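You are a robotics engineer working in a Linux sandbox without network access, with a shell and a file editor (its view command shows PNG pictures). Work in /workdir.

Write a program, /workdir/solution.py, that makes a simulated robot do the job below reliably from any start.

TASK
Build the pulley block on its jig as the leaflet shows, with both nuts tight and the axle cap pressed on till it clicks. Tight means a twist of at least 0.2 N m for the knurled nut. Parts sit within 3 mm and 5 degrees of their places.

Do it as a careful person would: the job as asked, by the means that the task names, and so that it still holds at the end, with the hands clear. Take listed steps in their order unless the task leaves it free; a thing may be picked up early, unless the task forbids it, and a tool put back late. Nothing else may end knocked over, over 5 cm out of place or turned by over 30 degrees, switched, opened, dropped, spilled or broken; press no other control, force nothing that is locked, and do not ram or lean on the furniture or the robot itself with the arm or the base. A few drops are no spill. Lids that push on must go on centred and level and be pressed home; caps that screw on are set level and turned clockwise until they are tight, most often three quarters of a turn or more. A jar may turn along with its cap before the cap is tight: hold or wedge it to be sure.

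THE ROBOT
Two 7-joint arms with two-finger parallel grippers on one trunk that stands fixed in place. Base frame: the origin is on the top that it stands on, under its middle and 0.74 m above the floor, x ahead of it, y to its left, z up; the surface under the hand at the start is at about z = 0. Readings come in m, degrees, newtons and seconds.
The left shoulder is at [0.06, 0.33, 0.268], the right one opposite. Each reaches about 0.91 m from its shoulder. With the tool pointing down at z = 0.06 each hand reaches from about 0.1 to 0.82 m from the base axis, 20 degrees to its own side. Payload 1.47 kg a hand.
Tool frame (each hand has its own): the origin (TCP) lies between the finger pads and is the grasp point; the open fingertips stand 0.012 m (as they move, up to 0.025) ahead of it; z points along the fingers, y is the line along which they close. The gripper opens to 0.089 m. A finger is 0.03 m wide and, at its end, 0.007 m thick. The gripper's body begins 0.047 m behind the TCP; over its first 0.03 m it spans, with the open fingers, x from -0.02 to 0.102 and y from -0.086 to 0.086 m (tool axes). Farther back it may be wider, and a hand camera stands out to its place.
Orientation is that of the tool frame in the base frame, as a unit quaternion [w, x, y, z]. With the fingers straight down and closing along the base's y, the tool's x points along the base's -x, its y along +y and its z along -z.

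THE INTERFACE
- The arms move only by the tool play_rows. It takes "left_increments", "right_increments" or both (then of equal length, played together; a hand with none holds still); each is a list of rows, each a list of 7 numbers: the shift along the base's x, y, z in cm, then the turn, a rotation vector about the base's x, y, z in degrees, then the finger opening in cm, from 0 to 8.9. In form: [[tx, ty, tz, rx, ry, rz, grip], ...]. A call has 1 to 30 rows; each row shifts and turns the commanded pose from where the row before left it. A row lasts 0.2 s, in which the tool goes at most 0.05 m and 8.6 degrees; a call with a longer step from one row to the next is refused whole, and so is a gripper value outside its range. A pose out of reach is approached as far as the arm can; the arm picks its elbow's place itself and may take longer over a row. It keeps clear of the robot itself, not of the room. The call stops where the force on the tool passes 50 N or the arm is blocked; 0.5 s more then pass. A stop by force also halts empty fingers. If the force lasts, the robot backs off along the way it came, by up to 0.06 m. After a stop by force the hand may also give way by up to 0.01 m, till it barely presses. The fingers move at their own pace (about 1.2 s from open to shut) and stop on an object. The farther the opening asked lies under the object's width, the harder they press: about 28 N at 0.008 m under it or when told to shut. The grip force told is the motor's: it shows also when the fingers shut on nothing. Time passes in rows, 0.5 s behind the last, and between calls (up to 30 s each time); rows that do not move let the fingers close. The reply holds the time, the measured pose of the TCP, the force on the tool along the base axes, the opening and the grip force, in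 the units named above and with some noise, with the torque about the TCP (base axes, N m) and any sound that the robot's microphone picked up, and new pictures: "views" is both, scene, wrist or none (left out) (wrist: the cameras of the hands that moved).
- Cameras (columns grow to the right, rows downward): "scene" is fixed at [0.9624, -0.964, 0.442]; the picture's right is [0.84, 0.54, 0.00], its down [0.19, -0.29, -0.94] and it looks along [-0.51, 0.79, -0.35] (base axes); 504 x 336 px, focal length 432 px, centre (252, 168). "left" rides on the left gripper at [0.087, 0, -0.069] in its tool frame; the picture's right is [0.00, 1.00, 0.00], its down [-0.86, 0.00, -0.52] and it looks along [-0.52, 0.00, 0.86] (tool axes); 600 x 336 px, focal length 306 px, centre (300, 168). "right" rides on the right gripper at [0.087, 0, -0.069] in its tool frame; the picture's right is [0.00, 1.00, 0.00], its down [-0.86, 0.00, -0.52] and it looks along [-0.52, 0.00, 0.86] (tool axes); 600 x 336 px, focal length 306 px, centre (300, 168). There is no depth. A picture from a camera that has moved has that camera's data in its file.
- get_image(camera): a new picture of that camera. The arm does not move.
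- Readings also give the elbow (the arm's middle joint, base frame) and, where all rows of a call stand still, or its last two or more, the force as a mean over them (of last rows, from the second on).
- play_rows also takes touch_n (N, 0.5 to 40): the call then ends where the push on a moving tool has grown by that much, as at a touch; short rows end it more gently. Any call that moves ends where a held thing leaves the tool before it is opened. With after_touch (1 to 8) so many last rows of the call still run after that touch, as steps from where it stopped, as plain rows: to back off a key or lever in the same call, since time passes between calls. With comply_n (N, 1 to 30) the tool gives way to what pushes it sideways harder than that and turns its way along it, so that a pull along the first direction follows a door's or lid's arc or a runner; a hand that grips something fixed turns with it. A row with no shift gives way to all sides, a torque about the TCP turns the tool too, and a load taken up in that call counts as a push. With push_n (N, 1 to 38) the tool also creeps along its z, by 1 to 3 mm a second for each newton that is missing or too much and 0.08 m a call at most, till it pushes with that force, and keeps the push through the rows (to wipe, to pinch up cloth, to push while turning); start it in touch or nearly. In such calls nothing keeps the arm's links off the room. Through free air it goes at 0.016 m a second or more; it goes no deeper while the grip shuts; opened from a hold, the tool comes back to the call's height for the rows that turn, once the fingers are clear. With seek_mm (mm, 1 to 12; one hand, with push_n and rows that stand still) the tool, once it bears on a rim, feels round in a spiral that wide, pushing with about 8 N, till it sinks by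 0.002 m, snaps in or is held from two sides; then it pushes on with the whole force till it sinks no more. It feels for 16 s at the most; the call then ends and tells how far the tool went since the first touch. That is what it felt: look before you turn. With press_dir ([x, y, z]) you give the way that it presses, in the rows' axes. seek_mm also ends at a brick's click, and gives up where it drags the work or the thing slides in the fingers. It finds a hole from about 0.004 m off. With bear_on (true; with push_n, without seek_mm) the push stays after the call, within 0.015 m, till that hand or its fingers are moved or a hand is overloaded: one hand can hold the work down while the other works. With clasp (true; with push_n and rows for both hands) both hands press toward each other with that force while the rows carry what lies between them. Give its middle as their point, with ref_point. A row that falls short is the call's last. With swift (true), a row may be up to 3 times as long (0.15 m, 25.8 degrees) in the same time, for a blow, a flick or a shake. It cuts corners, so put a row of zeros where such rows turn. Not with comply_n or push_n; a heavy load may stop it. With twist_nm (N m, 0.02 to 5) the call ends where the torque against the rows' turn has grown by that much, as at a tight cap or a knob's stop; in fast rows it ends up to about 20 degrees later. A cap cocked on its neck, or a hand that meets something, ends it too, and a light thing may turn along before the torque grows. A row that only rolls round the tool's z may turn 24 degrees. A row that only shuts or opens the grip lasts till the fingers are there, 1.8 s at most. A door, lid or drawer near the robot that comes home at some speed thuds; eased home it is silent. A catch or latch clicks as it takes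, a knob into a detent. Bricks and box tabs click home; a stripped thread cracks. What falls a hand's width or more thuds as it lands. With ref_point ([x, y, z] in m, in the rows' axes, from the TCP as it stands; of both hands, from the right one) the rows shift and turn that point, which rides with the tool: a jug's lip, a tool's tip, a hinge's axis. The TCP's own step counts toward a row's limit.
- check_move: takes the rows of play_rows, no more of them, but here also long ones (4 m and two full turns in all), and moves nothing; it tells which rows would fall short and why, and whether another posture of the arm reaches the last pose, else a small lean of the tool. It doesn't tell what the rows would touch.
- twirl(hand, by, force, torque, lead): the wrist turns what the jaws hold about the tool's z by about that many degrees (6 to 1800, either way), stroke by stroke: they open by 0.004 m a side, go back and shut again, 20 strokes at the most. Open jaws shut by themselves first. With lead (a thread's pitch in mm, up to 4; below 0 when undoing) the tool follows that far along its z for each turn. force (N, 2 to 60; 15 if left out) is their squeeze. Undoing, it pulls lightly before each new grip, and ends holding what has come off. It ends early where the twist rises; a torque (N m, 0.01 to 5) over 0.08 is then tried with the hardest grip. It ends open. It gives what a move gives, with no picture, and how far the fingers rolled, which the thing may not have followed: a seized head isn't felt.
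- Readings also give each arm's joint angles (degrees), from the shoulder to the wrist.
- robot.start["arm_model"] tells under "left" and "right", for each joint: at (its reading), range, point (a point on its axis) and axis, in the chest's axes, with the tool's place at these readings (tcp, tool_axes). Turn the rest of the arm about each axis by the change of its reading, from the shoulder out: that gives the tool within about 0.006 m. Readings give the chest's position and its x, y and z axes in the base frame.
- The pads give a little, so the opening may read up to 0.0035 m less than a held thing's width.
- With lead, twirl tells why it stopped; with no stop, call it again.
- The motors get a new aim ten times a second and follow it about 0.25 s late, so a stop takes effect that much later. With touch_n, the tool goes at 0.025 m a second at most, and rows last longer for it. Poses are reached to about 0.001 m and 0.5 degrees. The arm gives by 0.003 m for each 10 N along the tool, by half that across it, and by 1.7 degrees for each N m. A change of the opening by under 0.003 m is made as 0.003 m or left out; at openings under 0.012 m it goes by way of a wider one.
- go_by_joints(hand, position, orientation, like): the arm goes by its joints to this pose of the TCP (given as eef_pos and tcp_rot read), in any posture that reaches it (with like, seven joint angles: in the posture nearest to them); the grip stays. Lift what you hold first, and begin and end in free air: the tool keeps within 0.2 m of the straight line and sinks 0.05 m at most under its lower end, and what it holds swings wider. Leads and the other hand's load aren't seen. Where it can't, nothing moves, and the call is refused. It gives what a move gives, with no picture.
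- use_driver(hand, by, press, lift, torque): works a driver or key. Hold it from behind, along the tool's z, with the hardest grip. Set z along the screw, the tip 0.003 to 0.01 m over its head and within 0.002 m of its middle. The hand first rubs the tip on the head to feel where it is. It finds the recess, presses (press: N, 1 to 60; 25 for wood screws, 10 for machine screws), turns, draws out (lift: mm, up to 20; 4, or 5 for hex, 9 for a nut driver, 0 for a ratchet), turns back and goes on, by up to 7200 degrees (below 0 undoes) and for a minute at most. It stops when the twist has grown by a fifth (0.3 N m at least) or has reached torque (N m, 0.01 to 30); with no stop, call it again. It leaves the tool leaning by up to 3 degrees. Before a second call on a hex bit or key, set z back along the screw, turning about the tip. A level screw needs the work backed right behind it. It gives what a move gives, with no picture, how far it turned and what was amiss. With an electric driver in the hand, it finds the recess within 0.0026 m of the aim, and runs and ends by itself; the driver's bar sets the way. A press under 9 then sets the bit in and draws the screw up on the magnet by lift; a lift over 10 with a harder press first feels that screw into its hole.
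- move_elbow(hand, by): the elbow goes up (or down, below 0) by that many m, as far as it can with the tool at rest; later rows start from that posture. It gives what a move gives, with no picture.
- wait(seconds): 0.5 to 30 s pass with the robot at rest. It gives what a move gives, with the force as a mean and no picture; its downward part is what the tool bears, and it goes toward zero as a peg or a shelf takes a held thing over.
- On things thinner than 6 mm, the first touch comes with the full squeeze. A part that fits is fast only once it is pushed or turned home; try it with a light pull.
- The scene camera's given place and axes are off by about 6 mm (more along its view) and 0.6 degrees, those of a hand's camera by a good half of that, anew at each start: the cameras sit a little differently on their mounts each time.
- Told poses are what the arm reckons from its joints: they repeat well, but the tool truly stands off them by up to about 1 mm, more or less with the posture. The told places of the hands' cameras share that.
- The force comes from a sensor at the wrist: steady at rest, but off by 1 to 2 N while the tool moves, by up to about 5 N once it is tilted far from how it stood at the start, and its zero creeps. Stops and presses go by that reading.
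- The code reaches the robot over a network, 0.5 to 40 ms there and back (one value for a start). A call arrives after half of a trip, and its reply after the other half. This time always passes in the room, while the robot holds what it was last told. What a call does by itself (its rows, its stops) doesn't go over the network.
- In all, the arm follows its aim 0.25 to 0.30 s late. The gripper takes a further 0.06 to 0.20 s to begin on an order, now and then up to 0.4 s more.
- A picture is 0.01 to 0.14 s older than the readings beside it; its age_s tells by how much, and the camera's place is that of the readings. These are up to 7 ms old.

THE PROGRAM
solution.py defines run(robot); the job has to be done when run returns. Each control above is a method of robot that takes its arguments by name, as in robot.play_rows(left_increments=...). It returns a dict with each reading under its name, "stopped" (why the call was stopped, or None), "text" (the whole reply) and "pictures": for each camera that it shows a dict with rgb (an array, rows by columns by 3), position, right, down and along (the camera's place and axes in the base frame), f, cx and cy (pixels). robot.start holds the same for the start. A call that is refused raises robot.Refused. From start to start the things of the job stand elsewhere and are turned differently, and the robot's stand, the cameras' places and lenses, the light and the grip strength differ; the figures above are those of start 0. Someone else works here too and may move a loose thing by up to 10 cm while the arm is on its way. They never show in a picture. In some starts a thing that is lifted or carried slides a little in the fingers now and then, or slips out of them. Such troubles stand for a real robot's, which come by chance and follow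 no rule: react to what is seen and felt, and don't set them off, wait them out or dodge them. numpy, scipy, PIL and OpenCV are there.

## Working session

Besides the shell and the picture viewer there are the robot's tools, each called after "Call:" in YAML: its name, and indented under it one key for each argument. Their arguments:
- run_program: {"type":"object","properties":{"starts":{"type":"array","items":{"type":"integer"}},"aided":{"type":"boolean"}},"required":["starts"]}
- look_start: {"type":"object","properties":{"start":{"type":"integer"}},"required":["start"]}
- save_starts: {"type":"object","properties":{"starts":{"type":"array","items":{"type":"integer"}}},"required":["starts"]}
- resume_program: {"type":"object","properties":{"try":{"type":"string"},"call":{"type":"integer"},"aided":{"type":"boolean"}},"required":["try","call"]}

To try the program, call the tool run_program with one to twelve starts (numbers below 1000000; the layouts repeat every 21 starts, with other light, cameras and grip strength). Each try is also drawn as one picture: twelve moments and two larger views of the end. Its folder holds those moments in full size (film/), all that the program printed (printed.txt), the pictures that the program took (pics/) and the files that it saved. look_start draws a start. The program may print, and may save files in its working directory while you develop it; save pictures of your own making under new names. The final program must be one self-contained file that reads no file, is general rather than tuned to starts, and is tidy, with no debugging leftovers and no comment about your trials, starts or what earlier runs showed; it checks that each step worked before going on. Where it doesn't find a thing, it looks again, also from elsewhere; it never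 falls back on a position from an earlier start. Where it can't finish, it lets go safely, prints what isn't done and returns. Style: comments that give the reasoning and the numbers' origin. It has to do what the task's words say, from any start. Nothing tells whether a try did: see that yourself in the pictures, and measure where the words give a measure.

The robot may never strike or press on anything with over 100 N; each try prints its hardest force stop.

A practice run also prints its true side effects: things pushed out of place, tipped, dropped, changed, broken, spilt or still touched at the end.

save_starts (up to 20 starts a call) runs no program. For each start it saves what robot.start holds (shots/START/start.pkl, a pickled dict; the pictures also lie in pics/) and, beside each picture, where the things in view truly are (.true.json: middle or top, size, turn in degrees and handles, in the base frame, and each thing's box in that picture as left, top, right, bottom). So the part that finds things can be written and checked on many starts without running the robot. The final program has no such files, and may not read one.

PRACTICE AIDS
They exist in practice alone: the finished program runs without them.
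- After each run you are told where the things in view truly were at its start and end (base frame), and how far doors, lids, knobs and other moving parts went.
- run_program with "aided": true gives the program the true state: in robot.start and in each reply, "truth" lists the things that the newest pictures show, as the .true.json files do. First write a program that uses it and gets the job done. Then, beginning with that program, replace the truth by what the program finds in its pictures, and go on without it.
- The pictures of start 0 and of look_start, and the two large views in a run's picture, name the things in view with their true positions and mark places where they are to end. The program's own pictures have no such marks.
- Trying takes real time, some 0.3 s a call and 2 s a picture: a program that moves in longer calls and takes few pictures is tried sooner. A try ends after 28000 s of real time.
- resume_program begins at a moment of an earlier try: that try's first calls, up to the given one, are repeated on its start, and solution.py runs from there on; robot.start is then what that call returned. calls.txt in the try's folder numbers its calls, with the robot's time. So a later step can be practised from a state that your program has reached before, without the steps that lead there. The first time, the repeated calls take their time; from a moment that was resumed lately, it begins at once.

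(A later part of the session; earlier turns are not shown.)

```bash
cd /workdir; cat src/d_view.py src/e_find.py
```

```text
# ---------------------------------------------------------------- pictures

# The hand camera in the tool frame, as told. The true one is fitted at each start.
MOUNT = Pose(np.array([0.0866, 0, -0.069]), turn(Y * -31.13) @ turn(Z * 90))
BENCH_COLOUR = np.float32([0.83, 1.0, 0.885]) * 120    # the bench's green where the leaflet is white
CELL = 0.002
GRID_X, GRID_Y = np.meshgrid(np.arange(0.06, 0.74, CELL), np.arange(-0.72, 0.72, CELL), indexing="ij")


def ramp(value, zero, one):
    return np.clip((value - zero) / (one - zero), 0, 1)


def sample(image, uv, how=cv2.INTER_LINEAR):
    uv = uv.astype(np.float32)
    flat = uv.ndim == 2
    values = cv2.remap(image, uv[None] if flat else uv, None, how)
    return values[0] if flat else values


def colour_maps(rgb):
    """How well each pixel fits each material, from 0 to 1. The warm ones are told apart by
    hue, which a reflection of the lamps does not change."""
    red, green, blue = cv2.split(cv2.GaussianBlur(rgb, (0, 0), 0.7) + 6)
    most = np.maximum(np.maximum(red, green), blue)
    warmth = (red - blue) / most
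    hue = (green - blue) / np.maximum(red - blue, 1)        # 0 is red, 1 is yellow
    greenness = (green - 0.5 * red - 0.5 * blue) / most
    grey = ramp(greenness, 0.085, 0.045) * ramp(warmth, 0.3, 0.18)
    warm = ramp(warmth, 0.2, 0.35)
    return {
        "bench": ramp(greenness, 0.03, 0.06) * ramp(warmth, 0.12, 0.06),
        "red": warm * ramp(hue, 0.3, 0.2),
        "wood": warm * ramp(hue, 0.3, 0.4) * ramp(hue, 0.8, 0.7),
        "bronze": warm * ramp(hue, 0.2, 0.3) * ramp(hue, 0.68, 0.56),
        "yellow": warm * ramp(hue, 0.58, 0.68),
        "white": grey * ramp(green, 90, 120),
        "steel": grey * ramp(green, 45, 85),
        "dark": np.maximum(grey * ramp(green, 150, 110), ramp(most, 50, 35)),
    }


class View:
    """A hand camera's picture, balanced on the bench's colour, with the camera's place."""

    def __init__(self, reply, side, lens):
        picture = reply["pictures"][side]
        axes = Rotation.from_matrix(np.c_[picture["right"], picture["down"], picture["along"]]).as_matrix()
        self.tool = Pose(np.array(reply[side + "_eef_pos"], float), axes @ MOUNT.R.T)
        self.told_f, self.centre = picture["f"], np.array([picture["cx"], picture["cy"]]) - 0.5
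        self.width = reply[side + "_grip_width"]
        rgb = np.asarray(picture["rgb"], np.float32)
        pixels = rgb[::4, ::4].reshape(-1, 3)
        bench = pixels[(pixels[:, 1] > 0.53 * (pixels[:, 0] + pixels[:, 2])) & (pixels[:, 1] > np.maximum(pixels[:, 0], 40))]
        if len(bench) > 0.08 * len(pixels):
            lens.gains = BENCH_COLOUR / np.median(bench, axis=0)
        self.rgb = rgb * lens.gains
        self.maps = colour_maps(self.rgb)
        self.lab = cv2.GaussianBlur(cv2.cvtColor(self.rgb / 300, cv2.COLOR_RGB2Lab) * np.float32([1, 1.5, 1.5]), (0, 0), 0.6)
        # Each pixel's edge direction as (cos 2a, sin 2a), shorter where the edge is faint.
        du, dv = cv2.Sobel(self.lab, -1, 1, 0) / 8, cv2.Sobel(self.lab, -1, 0, 1) / 8
        uu, vv, uv = (du * du).sum(2), (dv * dv).sum(2), (du * dv).sum(2)
        self.grain = np.dstack([uu - vv, 2 * uv]) / (uu + vv + 6)[..., None]
        self.correct(lens.errors)
        self.mask_fingers()

    def correct(self, errors):
        """Apply the mount's errors: shift (mm), turn (degrees), focal length (percent)."""
        self.camera = (self.tool @ MOUNT).nudged(errors)
        self.f = self.told_f * (1 + errors[6] / 100)

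    def mask(self, corners):
        """Disregard the pixels that this convex body takes up."""
        corners = corners[(corners - self.camera.p) @ self.camera.R[:, 2] > 0.02]
        if len(corners):
            hull = cv2.convexHull(self.project(corners).round().astype(np.int32))
            cv2.polylines(cv2.fillConvexPoly(self.clear, hull, 0), [hull], True, 0, 2)

    def mask_fingers(self):
        self.clear = np.zeros(self.rgb.shape[:2], np.float32)
        self.clear[3:-3, 3:-3] = 1
        tip, inner = tip_reach(self.width), self.width / 2
        for sign, (back, thick, wide) in product((1, -1), FINGER_STEPS):
            across = (sign * inner, sign * (inner + thick + MM))
            self.mask(self.tool(list(product((-wide, wide), across, (tip - back + MM, -0.03)))))

    def project(self, points):
        local = (points - self.camera.p) @ self.camera.R
        return local[..., :2] / np.maximum(local[..., 2:], 0.005) * self.f + self.centre

    def ray(self, uv):
        return unit(self.camera.R @ np.append((uv - self.centre) / self.f, 1))

    def sees(self, point):
        return sample(self.clear, self.project(point[None]))[0] > 0.5

    def from_above(self, colour, z):
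        """A colour map laid on the bench's grid at height z, and which cells are in view."""
        uv = self.project(np.dstack([GRID_X, GRID_Y, np.full_like(GRID_X, z)]))
        return sample(self.maps[colour] * self.clear, uv), sample(self.clear, uv)

    def outline(self, shape, pose):
        """A shape's outline: its points in the own frame, their pixels and outward normals."""
        points, tangents, outward = shape.outline(pose.inverse()(self.camera.p))
        uv = self.project(pose(points))
        normals = unit(self.project(pose(points + 1e-4 * tangents)) - uv)[:, ::-1] * [1, -1]
        normals *= np.sign(((self.project(pose(points + 1e-4 * outward)) - uv) * normals).sum(1, keepdims=True))
        return points, uv, normals

    def support(self, uv, normals, colour):
        """For outline points: is there an edge of that direction, and that colour inside it?"""
        double = np.stack([normals[..., 0]**2 - normals[..., 1]**2, 2 * normals[..., 0] * normals[..., 1]], -1)
        clear = sample(self.clear, uv)
        return (sample(self.grain, uv) * double).sum(-1) * clear, sample(self.maps[colour], uv - 2.2 * normals) * clear

    def likeness(self, uv, normals, colour):
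        """A quick measure of how well whole outlines fit."""
        edge, inside = self.support(uv, normals, colour)
        return (edge + 0.6 * inside - 0.4 * sample(self.maps[colour], uv + 3 * normals)).mean(-1)

    def slide(self, uv, normals, colour, reach):
        """The shift within reach (pixels) at which a whole outline fits best."""
        steps = np.linspace(-reach, reach, min(2 * int(reach / 1.5) + 1, 35))
        shifts = np.array(list(product(steps, steps)))
        return shifts[self.likeness(uv + shifts[:, None], normals, colour).argmax()]

    def nearest_edges(self, uv, normals, reach):
        """Along each normal, the offset (pixels) of the sharpest step within reach; nan if none."""
        steps = np.arange(-reach - 0.75, reach + 0.76, 0.25)
        path = uv[:, None] + steps[:, None] * normals[:, None]
        beside = (normals[:, ::-1] * [0.7, -0.7])[:, None]
        profile = sum(sample(self.lab, path + k * beside, cv2.INTER_CUBIC) for k in (-1, 0, 1)) / 3
        slope = np.linalg.norm(profile[:, 4:] - profile[:, :-4], axis=2)
        before, peak, after = slope[:, :-2], slope[:, 1:-1], slope[:, 2:]
        height = np.where((peak >= before) & (peak > after), peak, 0)
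        at = np.arange(len(uv)), height.argmax(1)
        offset = steps[3:-3][at[1]] + 0.125 * (after - before)[at] / np.maximum((2 * peak - before - after)[at], 1e-6)
        return np.where((height[at] > 1.2) & (sample(self.clear, path).min(1) > 0.5), offset, np.nan)


# A finger from its tip upward: how far back each step begins, its thickness, its half width.
FINGER_STEPS = [(0, 0.007, 0.015), (0.017, 0.012, 0.015), (0.038, 0.018, 0.017)]


@dataclass
class Lens:
    """What is known about one hand's camera at this start."""
    errors: np.ndarray = field(default_factory=lambda: np.zeros(7))
    gains: np.ndarray = field(default_factory=lambda: np.ones(3, np.float32))


def fit(views, shape, colour, place, spread, slides, reaches):
    """Fit an outline to the edges in some views. place(x) gives the pose for the unknowns x,
    which are expected within spread of 0. It goes in rounds, each with its reach in pixels:
    first the outline slides as a whole, then each point finds its own edge. Gives x and a
    score from 0 to 1. One more unknown takes up how much blur and shade make outlines grow."""
    free = np.flatnonzero(spread)
    x, growth = np.zeros(len(spread)), 0.0
    stiffness = np.diag(1 / np.append(np.asarray(spread, float)[free], 0.3)**2)
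    for done, reach in enumerate(slides + reaches):
        pose, aims = place(x), []
        for view in views:
            points, uv, normals = view.outline(shape, pose)
            if done < len(slides):
                offset = normals @ view.slide(uv, normals, colour, reach)
            else:
                offset = view.nearest_edges(uv, normals, reach)
            ok = np.isfinite(offset)
            aims.append((view, points[ok], normals[ok], (uv * normals).sum(1)[ok] + offset[ok]))

        def misses(unknowns):
            at = place(unknowns)
            return np.concatenate([(view.project(at(points)) * normals).sum(1) - aim for view, points, normals, aim in aims])

        miss = misses(x)
        slopes = np.array([(misses(x + 0.01 * e) - miss) / 0.01 for e in np.eye(len(x))[free]] + [np.ones(len(miss))]).T
        known, step = np.append(x[free], growth), np.zeros(len(free) + 1)
        for tolerance in np.maximum(0.35, reach * np.array([1, 0.5, 0.25, 0.2, 0.2])):
            weighted = slopes.T / (1 + ((miss + growth + slopes @ step) / tolerance)**2)
            step = -np.linalg.solve(weighted @ slopes + stiffness, weighted @ (miss + growth) + stiffness @ known)
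        x[free] += step[:-1]
        growth += step[-1]
    pose, scores = place(x), []
    for view in views:
        _, uv, normals = view.outline(shape, pose)
        near = np.nan_to_num(np.exp(-0.5 * ((view.nearest_edges(uv, normals, 2) - np.clip(growth, -0.5, 0.5)) / 0.8)**2))
        edge, inside = view.support(uv, normals, colour)
        # A chance fit has stretches with no contrast at all; they count against it.
        contrast = np.linalg.norm(sample(view.lab, uv + 1.5 * normals) - sample(view.lab, uv - 1.5 * normals), axis=1)
        clear = sample(view.clear, uv)
        count = max(clear.sum(), 0.5 * len(uv))
        fitting = max((edge.clip(0) * near - 0.5 * clear * ramp(contrast, 7, 3)).sum(), 0)
        scores.append(fitting / count * ramp(inside.sum() / count, -0.1, 0.5))
    return x, float(np.mean(scores))


def fit_pose(views, shape, colour, guess, spread, slides, reaches):
    """Fit a pose; spread is for the shift (mm) and the turn (degrees) along the base's axes."""
    def place(x):
        return Pose(guess.p + x[:3] * MM, turn(x[3:]) @ guess.R)

    x, score = fit(views, shape, colour, place, spread, slides, reaches)
    return place(x), score


def calibrate(views, jig):
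    """The camera's errors and the jig's pose together, from views of the studded cheek from
    all round. As the hand turns, the mount's error turns with it and the jig does not."""
    def place(x):
        for view in views:
            view.correct(x[3:])
        return jig.nudged([x[0], x[1], 0, 0, 0, x[2]])

    x, score = fit(views, STUDDED_CHEEK, "red", place, [20, 20, 3, 5, 5, 15, 0.5, 0.5, 0.5, 0.3], (40, 16, 8), (4, 2, 1.5, 1.5))
    return x[3:], place(x), score


# ---------------------------------------------------------------- finding things

UPRIGHT, UPSIDE_DOWN = np.eye(3), turn(X * 180)
# A true part scores 0.4 to 0.9, as shine and shade hide some of its edges; chance edges score less.
FAIR_SCORE = 0.3


def patch(radius):
    steps = np.arange(-round(radius / CELL), round(radius / CELL) + 1) * CELL
    return np.dstack([*np.meshgrid(steps, steps, indexing="ij"), np.zeros((len(steps),) * 2)])


def stencils(kind):
    """Matched filters: the part's footprint less a band round it, for each way it can lie."""
    yaws = [0] if kind.round else range(0, 360 if any(kind.hole) else 180, 15)
    filters = []
    for yaw, face in product(yaws, [UPRIGHT, UPSIDE_DOWN] if kind is HOOK else [UPRIGHT]):
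        axes = turn(Z * yaw) @ face
        distance = cover(kind.discs, patch(kind.radius + 0.01) @ axes)
        inside, band = distance < 0, (distance > 4) & (distance < 10)
        filters.append((axes, np.float32(inside / inside.sum() - band / band.sum())))
    return filters


STENCILS = {kind: stencils(kind) for kind in KINDS}
USUAL_HEIGHT = {DIVIDER: 0.0195, CHEEK: 0.02, WASHER: 0.0158}       # these come on racks


def blobs(view, kind, most=8):
    """Poses at which a patch has the kind's colour and size, the best first."""
    z = USUAL_HEIGHT.get(kind, kind.height / 2)
    share, seen = view.from_above(kind.colour, kind.height if kind is SPACER else z)     # its wall mirrors the bench
    column, row, width, height = cv2.boundingRect(np.uint8(seen > 0.5))
    window = np.s_[row:row + height, column:column + width]
    if not width:
        return []
    answers = np.array([cv2.filter2D(share[window], -1, stencil, borderType=cv2.BORDER_CONSTANT) for _, stencil in STENCILS[kind]])
    best, found = answers.max(0), []
    while len(found) < most and best.max() > 0.15:
        i, j = np.unravel_index(best.argmax(), best.shape)
        found.append(Pose(np.array([GRID_X[window][i, j], GRID_Y[window][i, j], z]), STENCILS[kind][answers[:, i, j].argmax()][0]))
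        cv2.circle(best, (int(j), int(i)), int(np.clip(2 * kind.radius, 0.016, 0.045) / CELL), 0, -1)
    return found


def weed(parts):
    """Keep one reading of each place. A large part explains away the small ones that its bosses
    and holes resemble. A washer off its rail seems up to 30 mm away when seen from elsewhere."""
    kept = []
    for part in sorted(parts, key=lambda part: -part.score * (1 + min(part.kind.radius, 0.03) / 0.02) - 3 * part.sure):
        own_place = all(apart(part.pose.p, other.pose.p) > (0.03 if part.kind is other.kind is WASHER else 0.012)
                        and cover(other.kind.discs, other.pose.inverse()(part.pose.p)) > 2 for other in kept)
        if part.sure or own_place and part.score > FAIR_SCORE:
            kept.append(part)
    return kept


def match(views, kind, guess, spread, slides=()):
    """Fit a part. The ends of a long one may be far off, as its turn is only guessed to 8 degrees."""
    reaches = (10, 6, 4, 2, 1.5) if kind.radius > 0.04 and slides else (3, 2, 1.5, 1.5)
    return Part(kind, *fit_pose(views, kind.shape, kind.colour, guess, spread, slides, reaches))


def glance(view):
    """All parts in one view, taken to lie level at their usual heights."""
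    return weed([match([view], kind, guess, [10, 10, 0, 0, 0, 10], (6,))
                 for kind in KINDS for guess in blobs(view, kind)])


def crossing(views, points):
    """Where the cameras' sight lines through these points meet, and by how much they miss."""
    across = [np.eye(3) - np.outer(*[unit(point - view.camera.p)] * 2) for view, point in zip(views, points)]
    middle = np.linalg.lstsq(sum(across), sum(a @ point for a, point in zip(across, points)), rcond=None)[0]
    return middle, np.linalg.norm(across[0] @ (middle - points[0]))


def identify(views, kind, guess, floors):
    """How a part lies near this guess: level on one of these floors, or, as after a fall, on
    its side or leaning. The less likely a reading, the more clearly it has to fit best."""
    def reading(axes, z, spread, doubt):
        sight = guess.p - views[-1].camera.p
        part = match(views, kind, Pose(guess.p + sight * (z - guess.p[2]) / sight[2], axes), spread, (12, 4))
        return part.score - doubt, part

    level = [10, 10, 0, 0, 0, 10 * (not kind.round)]
    readings = [reading(guess.R, floor + kind.height / 2, level, 0) for floor in floors]
    if kind in (NUT, CAP):
        readings += [reading(UPSIDE_DOWN, floor + kind.height / 2, level, 0.03) for floor in floors]
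    if all(score < (0.7 if kind.height < 0.005 else 0.55) for score, _ in readings):
        readings.append(reading(guess.R, guess.p[2], [15] * 3 + [15 * (kind.radius > 0.01)] * 3, 0.06))
        readings += [reading(turn(turn(Z * toward) @ X * 25) @ guess.R, guess.p[2], [15] * 6, 0.1)
                     for toward in range(0, 360, 60)]
        if kind.round and kind is not WASHER:
            readings += [reading(turn(Z * toward) @ turn(Y * 90), floor + kind.radius, [10, 10, 0, 0, 0, 15], 0.03)
                         for floor, toward in product(floors, range(0, 180 if kind.two_faced else 360, 15))]
    return max(readings, key=lambda scored: scored[0])[1]


def sightings(views, kind):
    """Rough poses of what two views agree may be a part of this kind."""
    guesses = []
    for first, second in product(*[blobs(view, kind) for view in views]):
        point, miss = crossing(views, [first.p, second.p])
        if miss < 0.003 + kind.radius / 10 and -0.012 < point[2] < 0.12:
            guesses.append(Pose(point, second.R))
    return guesses


def examine(views, kind, guesses, ground):
    """The parts that are truly there. ground holds the points of all that they may lie on."""
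    parts = []
    for guess in guesses:
        tops = np.unique(np.append(ground[apart(ground.T, guess.p) < kind.radius + 0.004, 2], 0).round(3))
        floors = tops[np.abs(tops + kind.height / 2 - guess.p[2]) < 0.014 + kind.radius / 5]
        parts.append(identify(views, kind, guess, floors))
    return weed([part for part in parts if part.points()[:, 2].min() > -0.004])


def read_label(views, cheek):
    """The outer cheek's outline is the same turned by half; its label belongs on its -y side."""
    def whiteness(y):
        strip = cheek.pose(line((-15, y, 2), (15, y, 2), 20) * MM)
        return sum(sample(view.maps["white"] - view.maps["red"], view.project(strip)).mean() for view in views)

    if whiteness(18) > whiteness(-18) + 0.5:
        cheek.pose = cheek.pose.nudged([0, 0, 0, 0, 0, 180])


def mosaic(views, colour, z):
    """A map of where any of the views shows this colour, taken to lie at height z."""
    return np.max([view.from_above(colour, z)[0] for view in views], axis=0)


def locate(views, colour, half, facing, beside=None):
    """Where a rectangle of this colour and these half sizes (mm) lies with bare bench round it.
    Its x axis is the one nearer to facing. beside is a fixture that it is not."""
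    bare = mosaic(views, "bench", 0)
    solid = mosaic(views, colour, 0.01) * (1 - bare)
    if beside:
        solid[beside.spans(np.dstack([GRID_X, GRID_Y, 0 * GRID_X]), 0.01)] = 0
    cells = patch(np.hypot(*half) * MM + 0.016)

    def best_place(yaw):
        outside = (np.abs(cells @ turn(Z * yaw))[..., :2] / MM - half).max(-1)
        core = ramp(outside, 1, -1)
        answer = sum(cv2.filter2D(image, -1, np.float32(area / area.sum()), borderType=cv2.BORDER_CONSTANT)
                     for image, area in ((solid - bare, core), (bare, (outside < 12) - core)))
        return answer.max(), yaw, answer.argmax()

    rough = max(map(best_place, range(facing - 90, facing + 90, 10)))[1]
    likeness, yaw, cell = max(map(best_place, range(rough - 6, rough + 7)))
    if likeness < 0.9:      # of 2; plates hide half of their rack, and the leaflet the bench behind it
        raise Trouble("the jig, the racks and the leaflet were not all found")
    return Pose(np.array([GRID_X.flat[cell], GRID_Y.flat[cell], 0]), turn(Z * yaw))
```

```bash
cd /workdir; cat src/f_bench.py src/g_plan.py
```

```text
# ---------------------------------------------------------------- what stands where

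# At this height of the TCP a held part passes 25 mm over the studs.
HOVER = 0.16
# The leaflet stands like a tent: half sizes of its footprint, and its profile from back to front (mm).
LEAFLET_HALF, LEAFLET_PROFILE = (98, 208), ([-98, -50, 98], [0, 265, 0])
ARM_FOOT_RADIUS, WRIST_RADIUS = 0.065, 0.05


def room(points, pose, opening, width):
    """The least distance from the points to the gripper while it closes from opening to width.
    What is lower than the fingertips is ground, and does not count."""
    tip, half = tip_reach(width), opening / 2
    lowest = pose(list(product((-0.015, 0.015), (-half, half), [tip])))[:, 2].min()
    if lowest < -0.0003:
        return lowest
    local = pose.inverse()(points[points[:, 2] > lowest + 0.0003])
    local[:, 1] = np.abs(local[:, 1])
    local = local[(local[:, 1] < 0.11) & (np.abs(local[:, 0] - 0.025) < 0.1)]
    boxes = [([-wide, width / 2, -0.047], [wide, half + thick, tip - back]) for back, thick, wide in FINGER_STEPS]
    boxes += [([-0.02, -1, -0.2], [0.102, max(0.052, half + 0.042), -0.047]),      # body and camera
              ([-0.055, -1, -0.2], [0, 0.035, -0.07])]                             # cable socket and flange
    return min(np.maximum(low - local, local - high).max(1).min(initial=0.02) for low, high in boxes)


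class Bench:
    """The fixtures, the loose parts and those on the jig, as found in the pictures."""

    def __init__(self, views, jig):
        self.bare = mosaic(views, "bench", 0)
        self.jig, self.racks = Fixture(JIG_BOXES, jig), []
        for boxes in (WASHER_RACK_BOXES, PLATE_RACK_BOXES):
            rough = locate(views, "wood", boxes[0][2:4], 0, self.jig)
            pose, _ = fit_pose(views, Shape(board(*boxes[0])), "wood", rough, [3, 3, 0, 0, 0, 2], (), (4, 2, 2))
            self.racks.append(Fixture(boxes, pose))
        tent = sheet(0, 0, *LEAFLET_HALF, 0, 4)
        tent[:, 2] = np.interp(tent[:, 0] / MM, *LEAFLET_PROFILE) * MM
        self.tall = [locate(views, "white", LEAFLET_HALF, 0)(tent)]
        self.tall += [column(shoulder(side), ARM_FOOT_RADIUS, 0.1) for side in SIDES]
        pins = [column(jig([x * MM, 0, 0]), 0.004, top * MM) for x, top in PINS]
        self.fixed = np.vstack(self.tall + pins + [fixture.points() for fixture in [self.jig] + self.racks])
        self.built = [Part(CHEEK, jig.at_height(CHEEK_TOP - CHEEK.height / 2))]
        self.loose = []
        for view in views:
            self.note(view)

    def points(self, near, without=None):
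        points = np.vstack([self.fixed] + [part.points() for part in self.loose + self.built if part is not without])
        return points[apart(points.T, near) < 0.36]

    def can_lie(self, part, view):
        """Parts lie on wood or have bench beside them; the floor and the robot have neither."""
        around = np.c_[arc(*part.pose.p[:2], part.kind.radius + 0.01), np.zeros(28)]
        return (sample(view.maps["bench"] * view.clear, view.project(around)).mean() > 0.25
                or any(fixture.spans(part.pose.p, 0.01) for fixture in [self.jig] + self.racks))

    def mask(self, view):
        for body in self.tall:
            view.mask(body)

    def note(self, view):
        """Bring the list of loose parts up to date with one view; someone may have moved one."""
        def gone(part):
            uv = view.project(part.points())
            return sample(view.maps["bench"] * view.clear, uv).mean() > 0.9

        self.mask(view)
        seen = [part for part in glance(view) if self.can_lie(part, view) and not self.jig.spans(part.pose.p, 0.003)
                and (part.kind in USUAL_HEIGHT or not any(rack.spans(part.pose.p, 0.003) for rack in self.racks))]
        self.loose = weed([part for part in self.loose if not gone(part)] + seen)

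    def study(self, views, kind, near, within, expected=None):
        """The loose parts of one kind near a place, measured from two views; they replace what was
        known. The expected pose is tried even if the part's colour does not stand out there."""
        for view in views:
            self.mask(view)
        guesses = [guess for guess in sightings(views, kind) if apart(guess.p, near) < within]
        larger = [part for part in self.loose if part.kind.radius > 1.5 * kind.radius]
        ground = np.vstack([thing.points() for thing in [self.jig] + self.racks + self.built + larger])
        parts = [part for part in examine(views, kind, guesses + [expected] * bool(expected), ground)
                 if self.can_lie(part, views[-1])
                 and not any(other.contains(part.pose.p) for other in self.built + larger if other.kind.radius >= kind.radius)]
        for part in parts:
            part.sure = True
            if kind is CHEEK:
                read_label(views, part)
            self.loose = weed([other for other in self.loose if apart(other.pose.p, part.pose.p) > 0.012] + [part])
        return parts

    def in_sight(self, tool, point):
        """Will the camera have this point well inside its picture, with nothing tall in between?"""
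        camera = tool @ MOUNT
        right, down, ahead = camera.inverse()(point)
        tall = np.vstack(self.tall)
        gap = min(np.linalg.norm(tall - on_line, axis=1).min() for on_line in line(point, camera.p, 16))
        return abs(right) < 0.85 * ahead and abs(down) < 0.47 * ahead and gap > 0.012

    def hover(self, side, pose):
        """A pose above this one, between which the arm can fly and the hand turn: its camera
        sweeps a circle of 0.115 m from 0.047 m over the TCP, or lower if the hand leans."""
        pose = pose.at_height(max(HOVER, pose.p[2] + 0.02))
        high = self.fixed[self.fixed[:, 2] > pose.p[2] + (0.035 if pose.tilt > 175 else -0.01)]
        return nearest_pose(side, pose, lambda near: apart(high.T, near.p).min(initial=1) > 0.125)

    def way_up(self, side, pose):
        """From a pose at a part: clear of its neighbours, where the camera has a good view, and hovering."""
        return [nearest_pose(side, pose.shifted(Z * 0.025)), nearest_pose(side, pose.shifted(Z * 0.055)),
                self.hover(side, pose.shifted(Z * 0.04))]

    def passable(self, side, pose, opening, points):
        """Is the way up free, for the gripper and for the wrist, which comes low if the hand leans far?"""
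        way = self.way_up(side, pose)
        if not all(way):
            return False
        wrist = posture(side, pose).wrist
        if min(wrist[2], np.linalg.norm(points - wrist, axis=1).min()) < WRIST_RADIUS + 0.005:
            return False
        between = [start.shifted((end.p - start.p) * share) for start, end in zip([pose] + way, way) for share in (0.5, 1)]
        return all(room(points, at, opening, opening) > 0 for at in between)

    def is_inside(self, place, margin):
        """Is there bench beyond this place on every side?"""
        near_x, near_y = np.abs(GRID_X - place[0]) < 0.1, np.abs(GRID_Y - place[1]) < 0.1
        xs, ys = GRID_X[(self.bare > 0.9) & near_y], GRID_Y[(self.bare > 0.9) & near_x]
        return all((sign * (seen - at) > margin).sum() > 100 for (seen, at), sign in product(zip((xs, ys), place), (1, -1)))

    def free_places(self, kind):
        """Where a part can be put down to be gripped anew. A washer is too thin for the pads
        unless it lies on a rail."""
        loose = np.vstack([part.points() for part in self.loose + self.built])
        if kind is WASHER:
            rails = [rack.pose([(x + along) * MM, y * MM, top * MM]) for rack in self.racks
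                     for x, y, half, _, top in rack.boxes[1:] for along in ((-90, -30, 30) if half > 100 else (0,))]
            return [place for place in rails if apart(loose.T, place).min() > 0.022]
        wide = 2 * int((kind.radius + 0.025) / CELL) + 1
        free = cv2.blur(self.bare, (wide, wide)) > 0.9
        places = np.dstack([GRID_X, GRID_Y, 0 * GRID_X])[::15, ::15][free[::15, ::15]]
        taken = np.vstack([self.fixed, loose])
        return [place for place in places if apart(taken.T, place).min() > kind.radius + 0.035]


# ---------------------------------------------------------------- choosing grips

@dataclass(eq=False)
class Step:
    """One part of the leaflet: its kind, its pin (0 is the axle) and the height that it rests on."""
    kind: Kind
    pin: int
    seat: float

    def __str__(self):
        return f"{self.kind.name} on the {('axle', 'left stud', 'right stud')[self.pin]} at {self.seat / MM:.0f} mm"

    def target(self, jig):
        return jig @ Pose(np.array([self.pin * PITCH, 0, self.seat + self.kind.height / 2]) - self.kind.hole, UPRIGHT)

    def tool_pose(self, side, jig, hold):
        """Where the tool stands when a part with this pose in it is seated, or None. Round
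        parts go in with the fingers on either side of the row of pins."""
        target = self.target(jig)
        if self.kind.round:
            level = swing(hold.R[:, 2] * np.sign(hold.R[2, 2]), Z)
            poses = [Pose(target.p - axes @ hold.p, axes) for axes in (jig.R @ attitude(yaw) @ level for yaw in (0, 180))]
        else:
            poses = [target.nudged([0, 0, 0, 0, 0, yaw]) @ hold.inverse() for yaw in (0, 180 * (self.kind is DIVIDER))]
        poses = [pose for pose in poses if posture(side, pose) and posture(side, pose.at_height(HOVER))]
        return min(poses, key=lambda pose: abs(posture(side, pose).joints[6]), default=None)


@dataclass(eq=False)
class Grip:
    """A way to hold a part, in mm."""
    width: float
    depth: float                    # how far the fingertips should reach below the part's middle
    least: float                    # and how far they must: the pads end 2 mm short of them
    plays: tuple = (12, 6)          # how much wider the jaws come down
    point: tuple = (0, 0, 0)
    yaws: tuple = tuple(range(0, 180, 15))     # of the closing line, from the part's y
    firm: bool = True               # if not, it only serves to bring the part to a better place


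# The eye and the hook are held close to their centres of mass, or they droop between the pads.
GRIPS = {
    BUSH: [Grip(15.4, 3, -1)], SPACER: [Grip(13.6, 2, -1)], SHEAVE: [Grip(51.5, 5.5, 0, (10, 6))],
    NUT: [Grip(26.5, 4, -1)], CAP: [Grip(17.5, 4.5, -1)], WASHER: [Grip(24, 4.8, 3, (10, 6))],
    DIVIDER: [Grip(58, 5.5, 1, (9, 5), yaws=(0,))], CHEEK: [Grip(58, 6, 1.5, (9, 5), yaws=(0,))],
    EYE: [Grip(32.5, 6, 3, (10, 6), (-9.4, 0, 0), (0, 15, -15, 30, -30)),
          Grip(17.6, 6, 0, (10, 6), (17.5, 0, 0), (0,), firm=False)],
    HOOK: [Grip(17, 6, 3, (5.5,), (-0.6, 11.2, 0), (34.5,)),
           Grip(57, 6, 3, (10, 6), (18.9, 0, 0), (0, 15, -15), firm=False)],
}
# A washer that lies flat slips from under the pads. The corners of the fingers get hold of it if
# they rest on the ground; the farther the hand leans, the lower the pads come.
CORNER_PINCH = Grip(22, 1.6, 1.2, (9,), firm=False)
# The camera limits how far the hand can lean one way close to the bench, the cable socket the other way.
PITCH_RANGE = (-30, 65)


@dataclass(eq=False)
class Grasp:
    grip: Grip
    pose: Pose
    opening: float
    cost: float
    side: str = ""

    @property
    def spare(self):
        """How much higher the hand may stay if a finger meets the ground first."""
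        return (self.grip.depth - self.grip.least) * MM / -self.pose.R[2, 2]


def righting_pitch(kind, hold):
    """The pitch of the tool that brings a held part nearest to upright, and the tilt that is left."""
    axis = hold.R[:, 2]
    needed = np.degrees(np.arctan2(axis[0], -axis[2]))
    needed = wrap(needed - 45) + 45 if kind in (NUT, CAP) else (needed + 45) % 180 - 45
    if abs(axis[1]) > 0.7 or needed < -45:
        return 0, 180
    pitch = np.clip(needed, *PITCH_RANGE)
    return pitch, abs(needed - pitch)


def is_square(kind, hold):
    """Is a part so held that it can go on the jig with the fingers pointing down?"""
    upness = abs(hold.R[2, 2]) if kind.round and kind.two_faced else -hold.R[2, 2]
    return upness > np.cos(np.radians(8)) and (not kind.round or abs(hold.p[0]) < 0.004)


def closing_lines(part):
    """Each grip that suits the way a part lies, with each line along which the jaws can close."""
    kind, axis = part.kind, part.pose.R[:, 2]
    first = unit(np.cross(Z, axis)) if kind.round and abs(axis[2]) < 0.999 else part.pose.R[:, 1]
    for grip in GRIPS[kind] + [CORNER_PINCH] * (kind is WASHER):
        if kind.round and (abs(axis[2]) if kind.two_faced else axis[2]) < 0.6:
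            grip = replace(grip, depth=min(kind.radius / MM - 1, 6.5), least=3.5)
            yield replace(grip, width=kind.height / MM, least=1, firm=False), axis
        for yaw in grip.yaws:
            yield grip, turn(axis * yaw) @ first


def grasps(part):
    """All grasps of a part, regardless of its surroundings. Those cost least that go straight
    to the jig, then those from which it is set down upright and without a fall."""
    kind, points = part.kind, part.points()
    for (grip, closing), sign in product(closing_lines(part), (1, -1)):
        if abs(closing[2]) > (0.55 if grip is not CORNER_PINCH else 0.05):
            continue
        closing = closing * sign
        down = unit(closing[2] * closing - Z)
        square = (angle(down, part.pose.R[:, 2], closing) + 90) % 180 - 90
        leans = product({0, -12, 12, -24, 24, round(square) * (abs(square) < 30)}, (0, -5, 5, -10, 10))
        for pitch, aside in product((60, 55, 50, 40), (-15,)) if grip is CORNER_PINCH else leans:
            axes = np.c_[np.cross(closing, down), closing, down] @ turn(Y * pitch)
            in_tool = [aside * MM, 0, tip_reach(grip.width * MM) - grip.depth * MM]
            pose = Pose(part.pose(np.multiply(grip.point, MM)) - axes @ in_tool, axes)
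            hold = pose.inverse() @ part.pose
            lean = 10 + 0.5 * (60 - pitch) if grip is CORNER_PINCH else 0.15 * (180 - pose.tilt)
            boss_hidden = (hold.R @ kind.hole)[0] < 0       # behind the fingers, as the camera sees it
            cost = lean + 0.2 * abs(aside) + 20 * (not grip.firm) + 8 * boss_hidden
            if aside or not (grip.firm and is_square(kind, hold)):
                righting, tilt = righting_pitch(kind, hold)
                up = attitude(0, righting)[2]
                tips = np.array([[x, 0, tip_reach(grip.width * MM)] for x in (-0.015, 0.015)])
                fall = (pose.inverse()(points) @ up).min() - (tips @ up).min()
                cost += 30 + 0.4 * tilt + 2 * max(fall / MM, 0)
            for rank, play in enumerate(grip.plays):
                yield Grasp(grip, pose, (grip.width + play) * MM, cost + 7 * rank)


def is_like(one, other):
    return apart(one.p, other.p) < 0.015 and turned(one.R, other.R) < 32


def plan_grasp(bench, part, step, failed, like=None):
    """The best grasp that an arm can make, or None. It keeps away from grasps that have
    failed, and near to the one it is to be like; else the camera faces away from the shoulder."""
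    options = []
    for grasp, side in product(grasps(part), SIDES):
        across = -part.pose.p[1] * SIDES[side]
        if across > 0.2:
            continue
        usual = like.pose.R if like else attitude(heading(part.pose.p - shoulder(side)))
        repeats = sum(is_like(old, grasp.pose) for old in failed)
        cost = grasp.cost + turned(usual, grasp.pose.R) / 30 + 8 * repeats + (10 * (side != like.side) if like else 20 * max(across, 0))
        options.append(replace(grasp, cost=cost, side=side))
    points, best = bench.points(part.pose.p, part), None
    for grasp in sorted(options, key=lambda grasp: grasp.cost):
        if best and grasp.cost >= best.cost:
            break
        sizes = grasp.opening, grasp.grip.width * MM
        if not posture(grasp.side, grasp.pose):
            continue
        clearance = room(points, grasp.pose.shifted(Z * grasp.spare), *sizes) / MM
        if clearance < 0.2:
            continue
        grasp.cost += 0.4 * max(8 - clearance, 0)**2 + 4 * (room(points, grasp.pose, *sizes) < 0)
        hold = grasp.pose.inverse() @ part.pose
        if is_square(part.kind, hold) and not step.tool_pose(grasp.side, bench.jig.pose, hold):
            grasp.cost += 30
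        if not (best and grasp.cost >= best.cost) and bench.passable(grasp.side, grasp.pose, grasp.opening, points):
            best = grasp
    return best


def plan_rest(bench, side, held, width, start):
    """The pose of the tool in which a held part, or a finger, meets a free place near start."""
    pitch, _ = righting_pitch(held.kind, held.pose)
    tips = [[x, 0, tip_reach(width)] for x in (-0.015, 0.015)]
    up = attitude(0, pitch)[2]
    height = -(np.vstack([held.points()] + tips * (held.kind is not WASHER)) @ up).min()
    # From 0.33 m off the shoulder, the hand can point straight down at any turn and height.
    places = [place for place in bench.free_places(held.kind) if any(0.33 < apart(place, shoulder(arm)) < 0.58 for arm in SIDES)]
    for place in sorted(places, key=lambda place: apart(place, start.p)):
        points = bench.points(place)
        for change in sorted(range(-180, 180, 15), key=abs):
            axes = attitude(heading(start.R[:, 0]) + change, pitch)
            pose = Pose(place - axes @ held.pose.p * [1, 1, 0] + Z * height, axes)
            if (posture(side, pose) and room(points, pose.shifted(Z * MM), width + 0.012, width) > 0.003
                    and bench.passable(side, pose, width + 0.012, points)):
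                return pose
    raise Trouble(f"there is no free place for the {held.kind.name}")


def plan_drag(bench, part, failed):
    """For a part that the jaws do not get at: the arm, the pose in which its shut fingertips rest
    on the part, and the shift that takes it farthest from all that stands round it."""
    own, points = part.points(), bench.points(part.pose.p, part)
    around = points[points[:, 2] > own[:, 2].min() + 0.002]
    footprint = cKDTree(own[:, :2])

    def crowding(shift):
        return sum(np.exp(-footprint.query((around - share * shift)[:, :2])[0] / 0.015).sum() for share in (0.3, 0.6, 1))

    shifts = [turn(Z * toward) @ X * 0.045 for toward in range(0, 360, 30)]
    shifts = sorted((shift for shift in shifts if bench.is_inside(part.pose.p + shift, 0.03)), key=crowding)
    spots = sorted(part.pose(np.array(part.kind.discs) * [MM, MM, 0]), key=lambda spot: apart(spot, part.pose.p))
    for shift, pitch, spot, yaw in product(shifts[:5], (0, -24, 24), spots[::2], range(0, 360, 30)):
        side, axes = "left" if spot[1] > 0 else "right", attitude(heading(shift) + yaw, pitch)
        top = own[apart(own.T, spot) < 0.016, 2].max()
        pose = Pose(np.append(spot[:2], top) - axes @ [-0.015 * np.sign(pitch), 0, tip_reach(0)], axes)
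        if any(is_like(old, pose) for old in failed):
            continue
        way = [pose.shifted(share * shift) for share in (0, 0.5, 1)]
        if (all(posture(side, at) and room(points, at, 0, 0) > MM for at in way)
                and all(bench.passable(side, at, 0, points) for at in way[::2])):
            return side, pose, shift
    raise Trouble(f"the {part.kind.name} lies where the fingers do not get at it")
```

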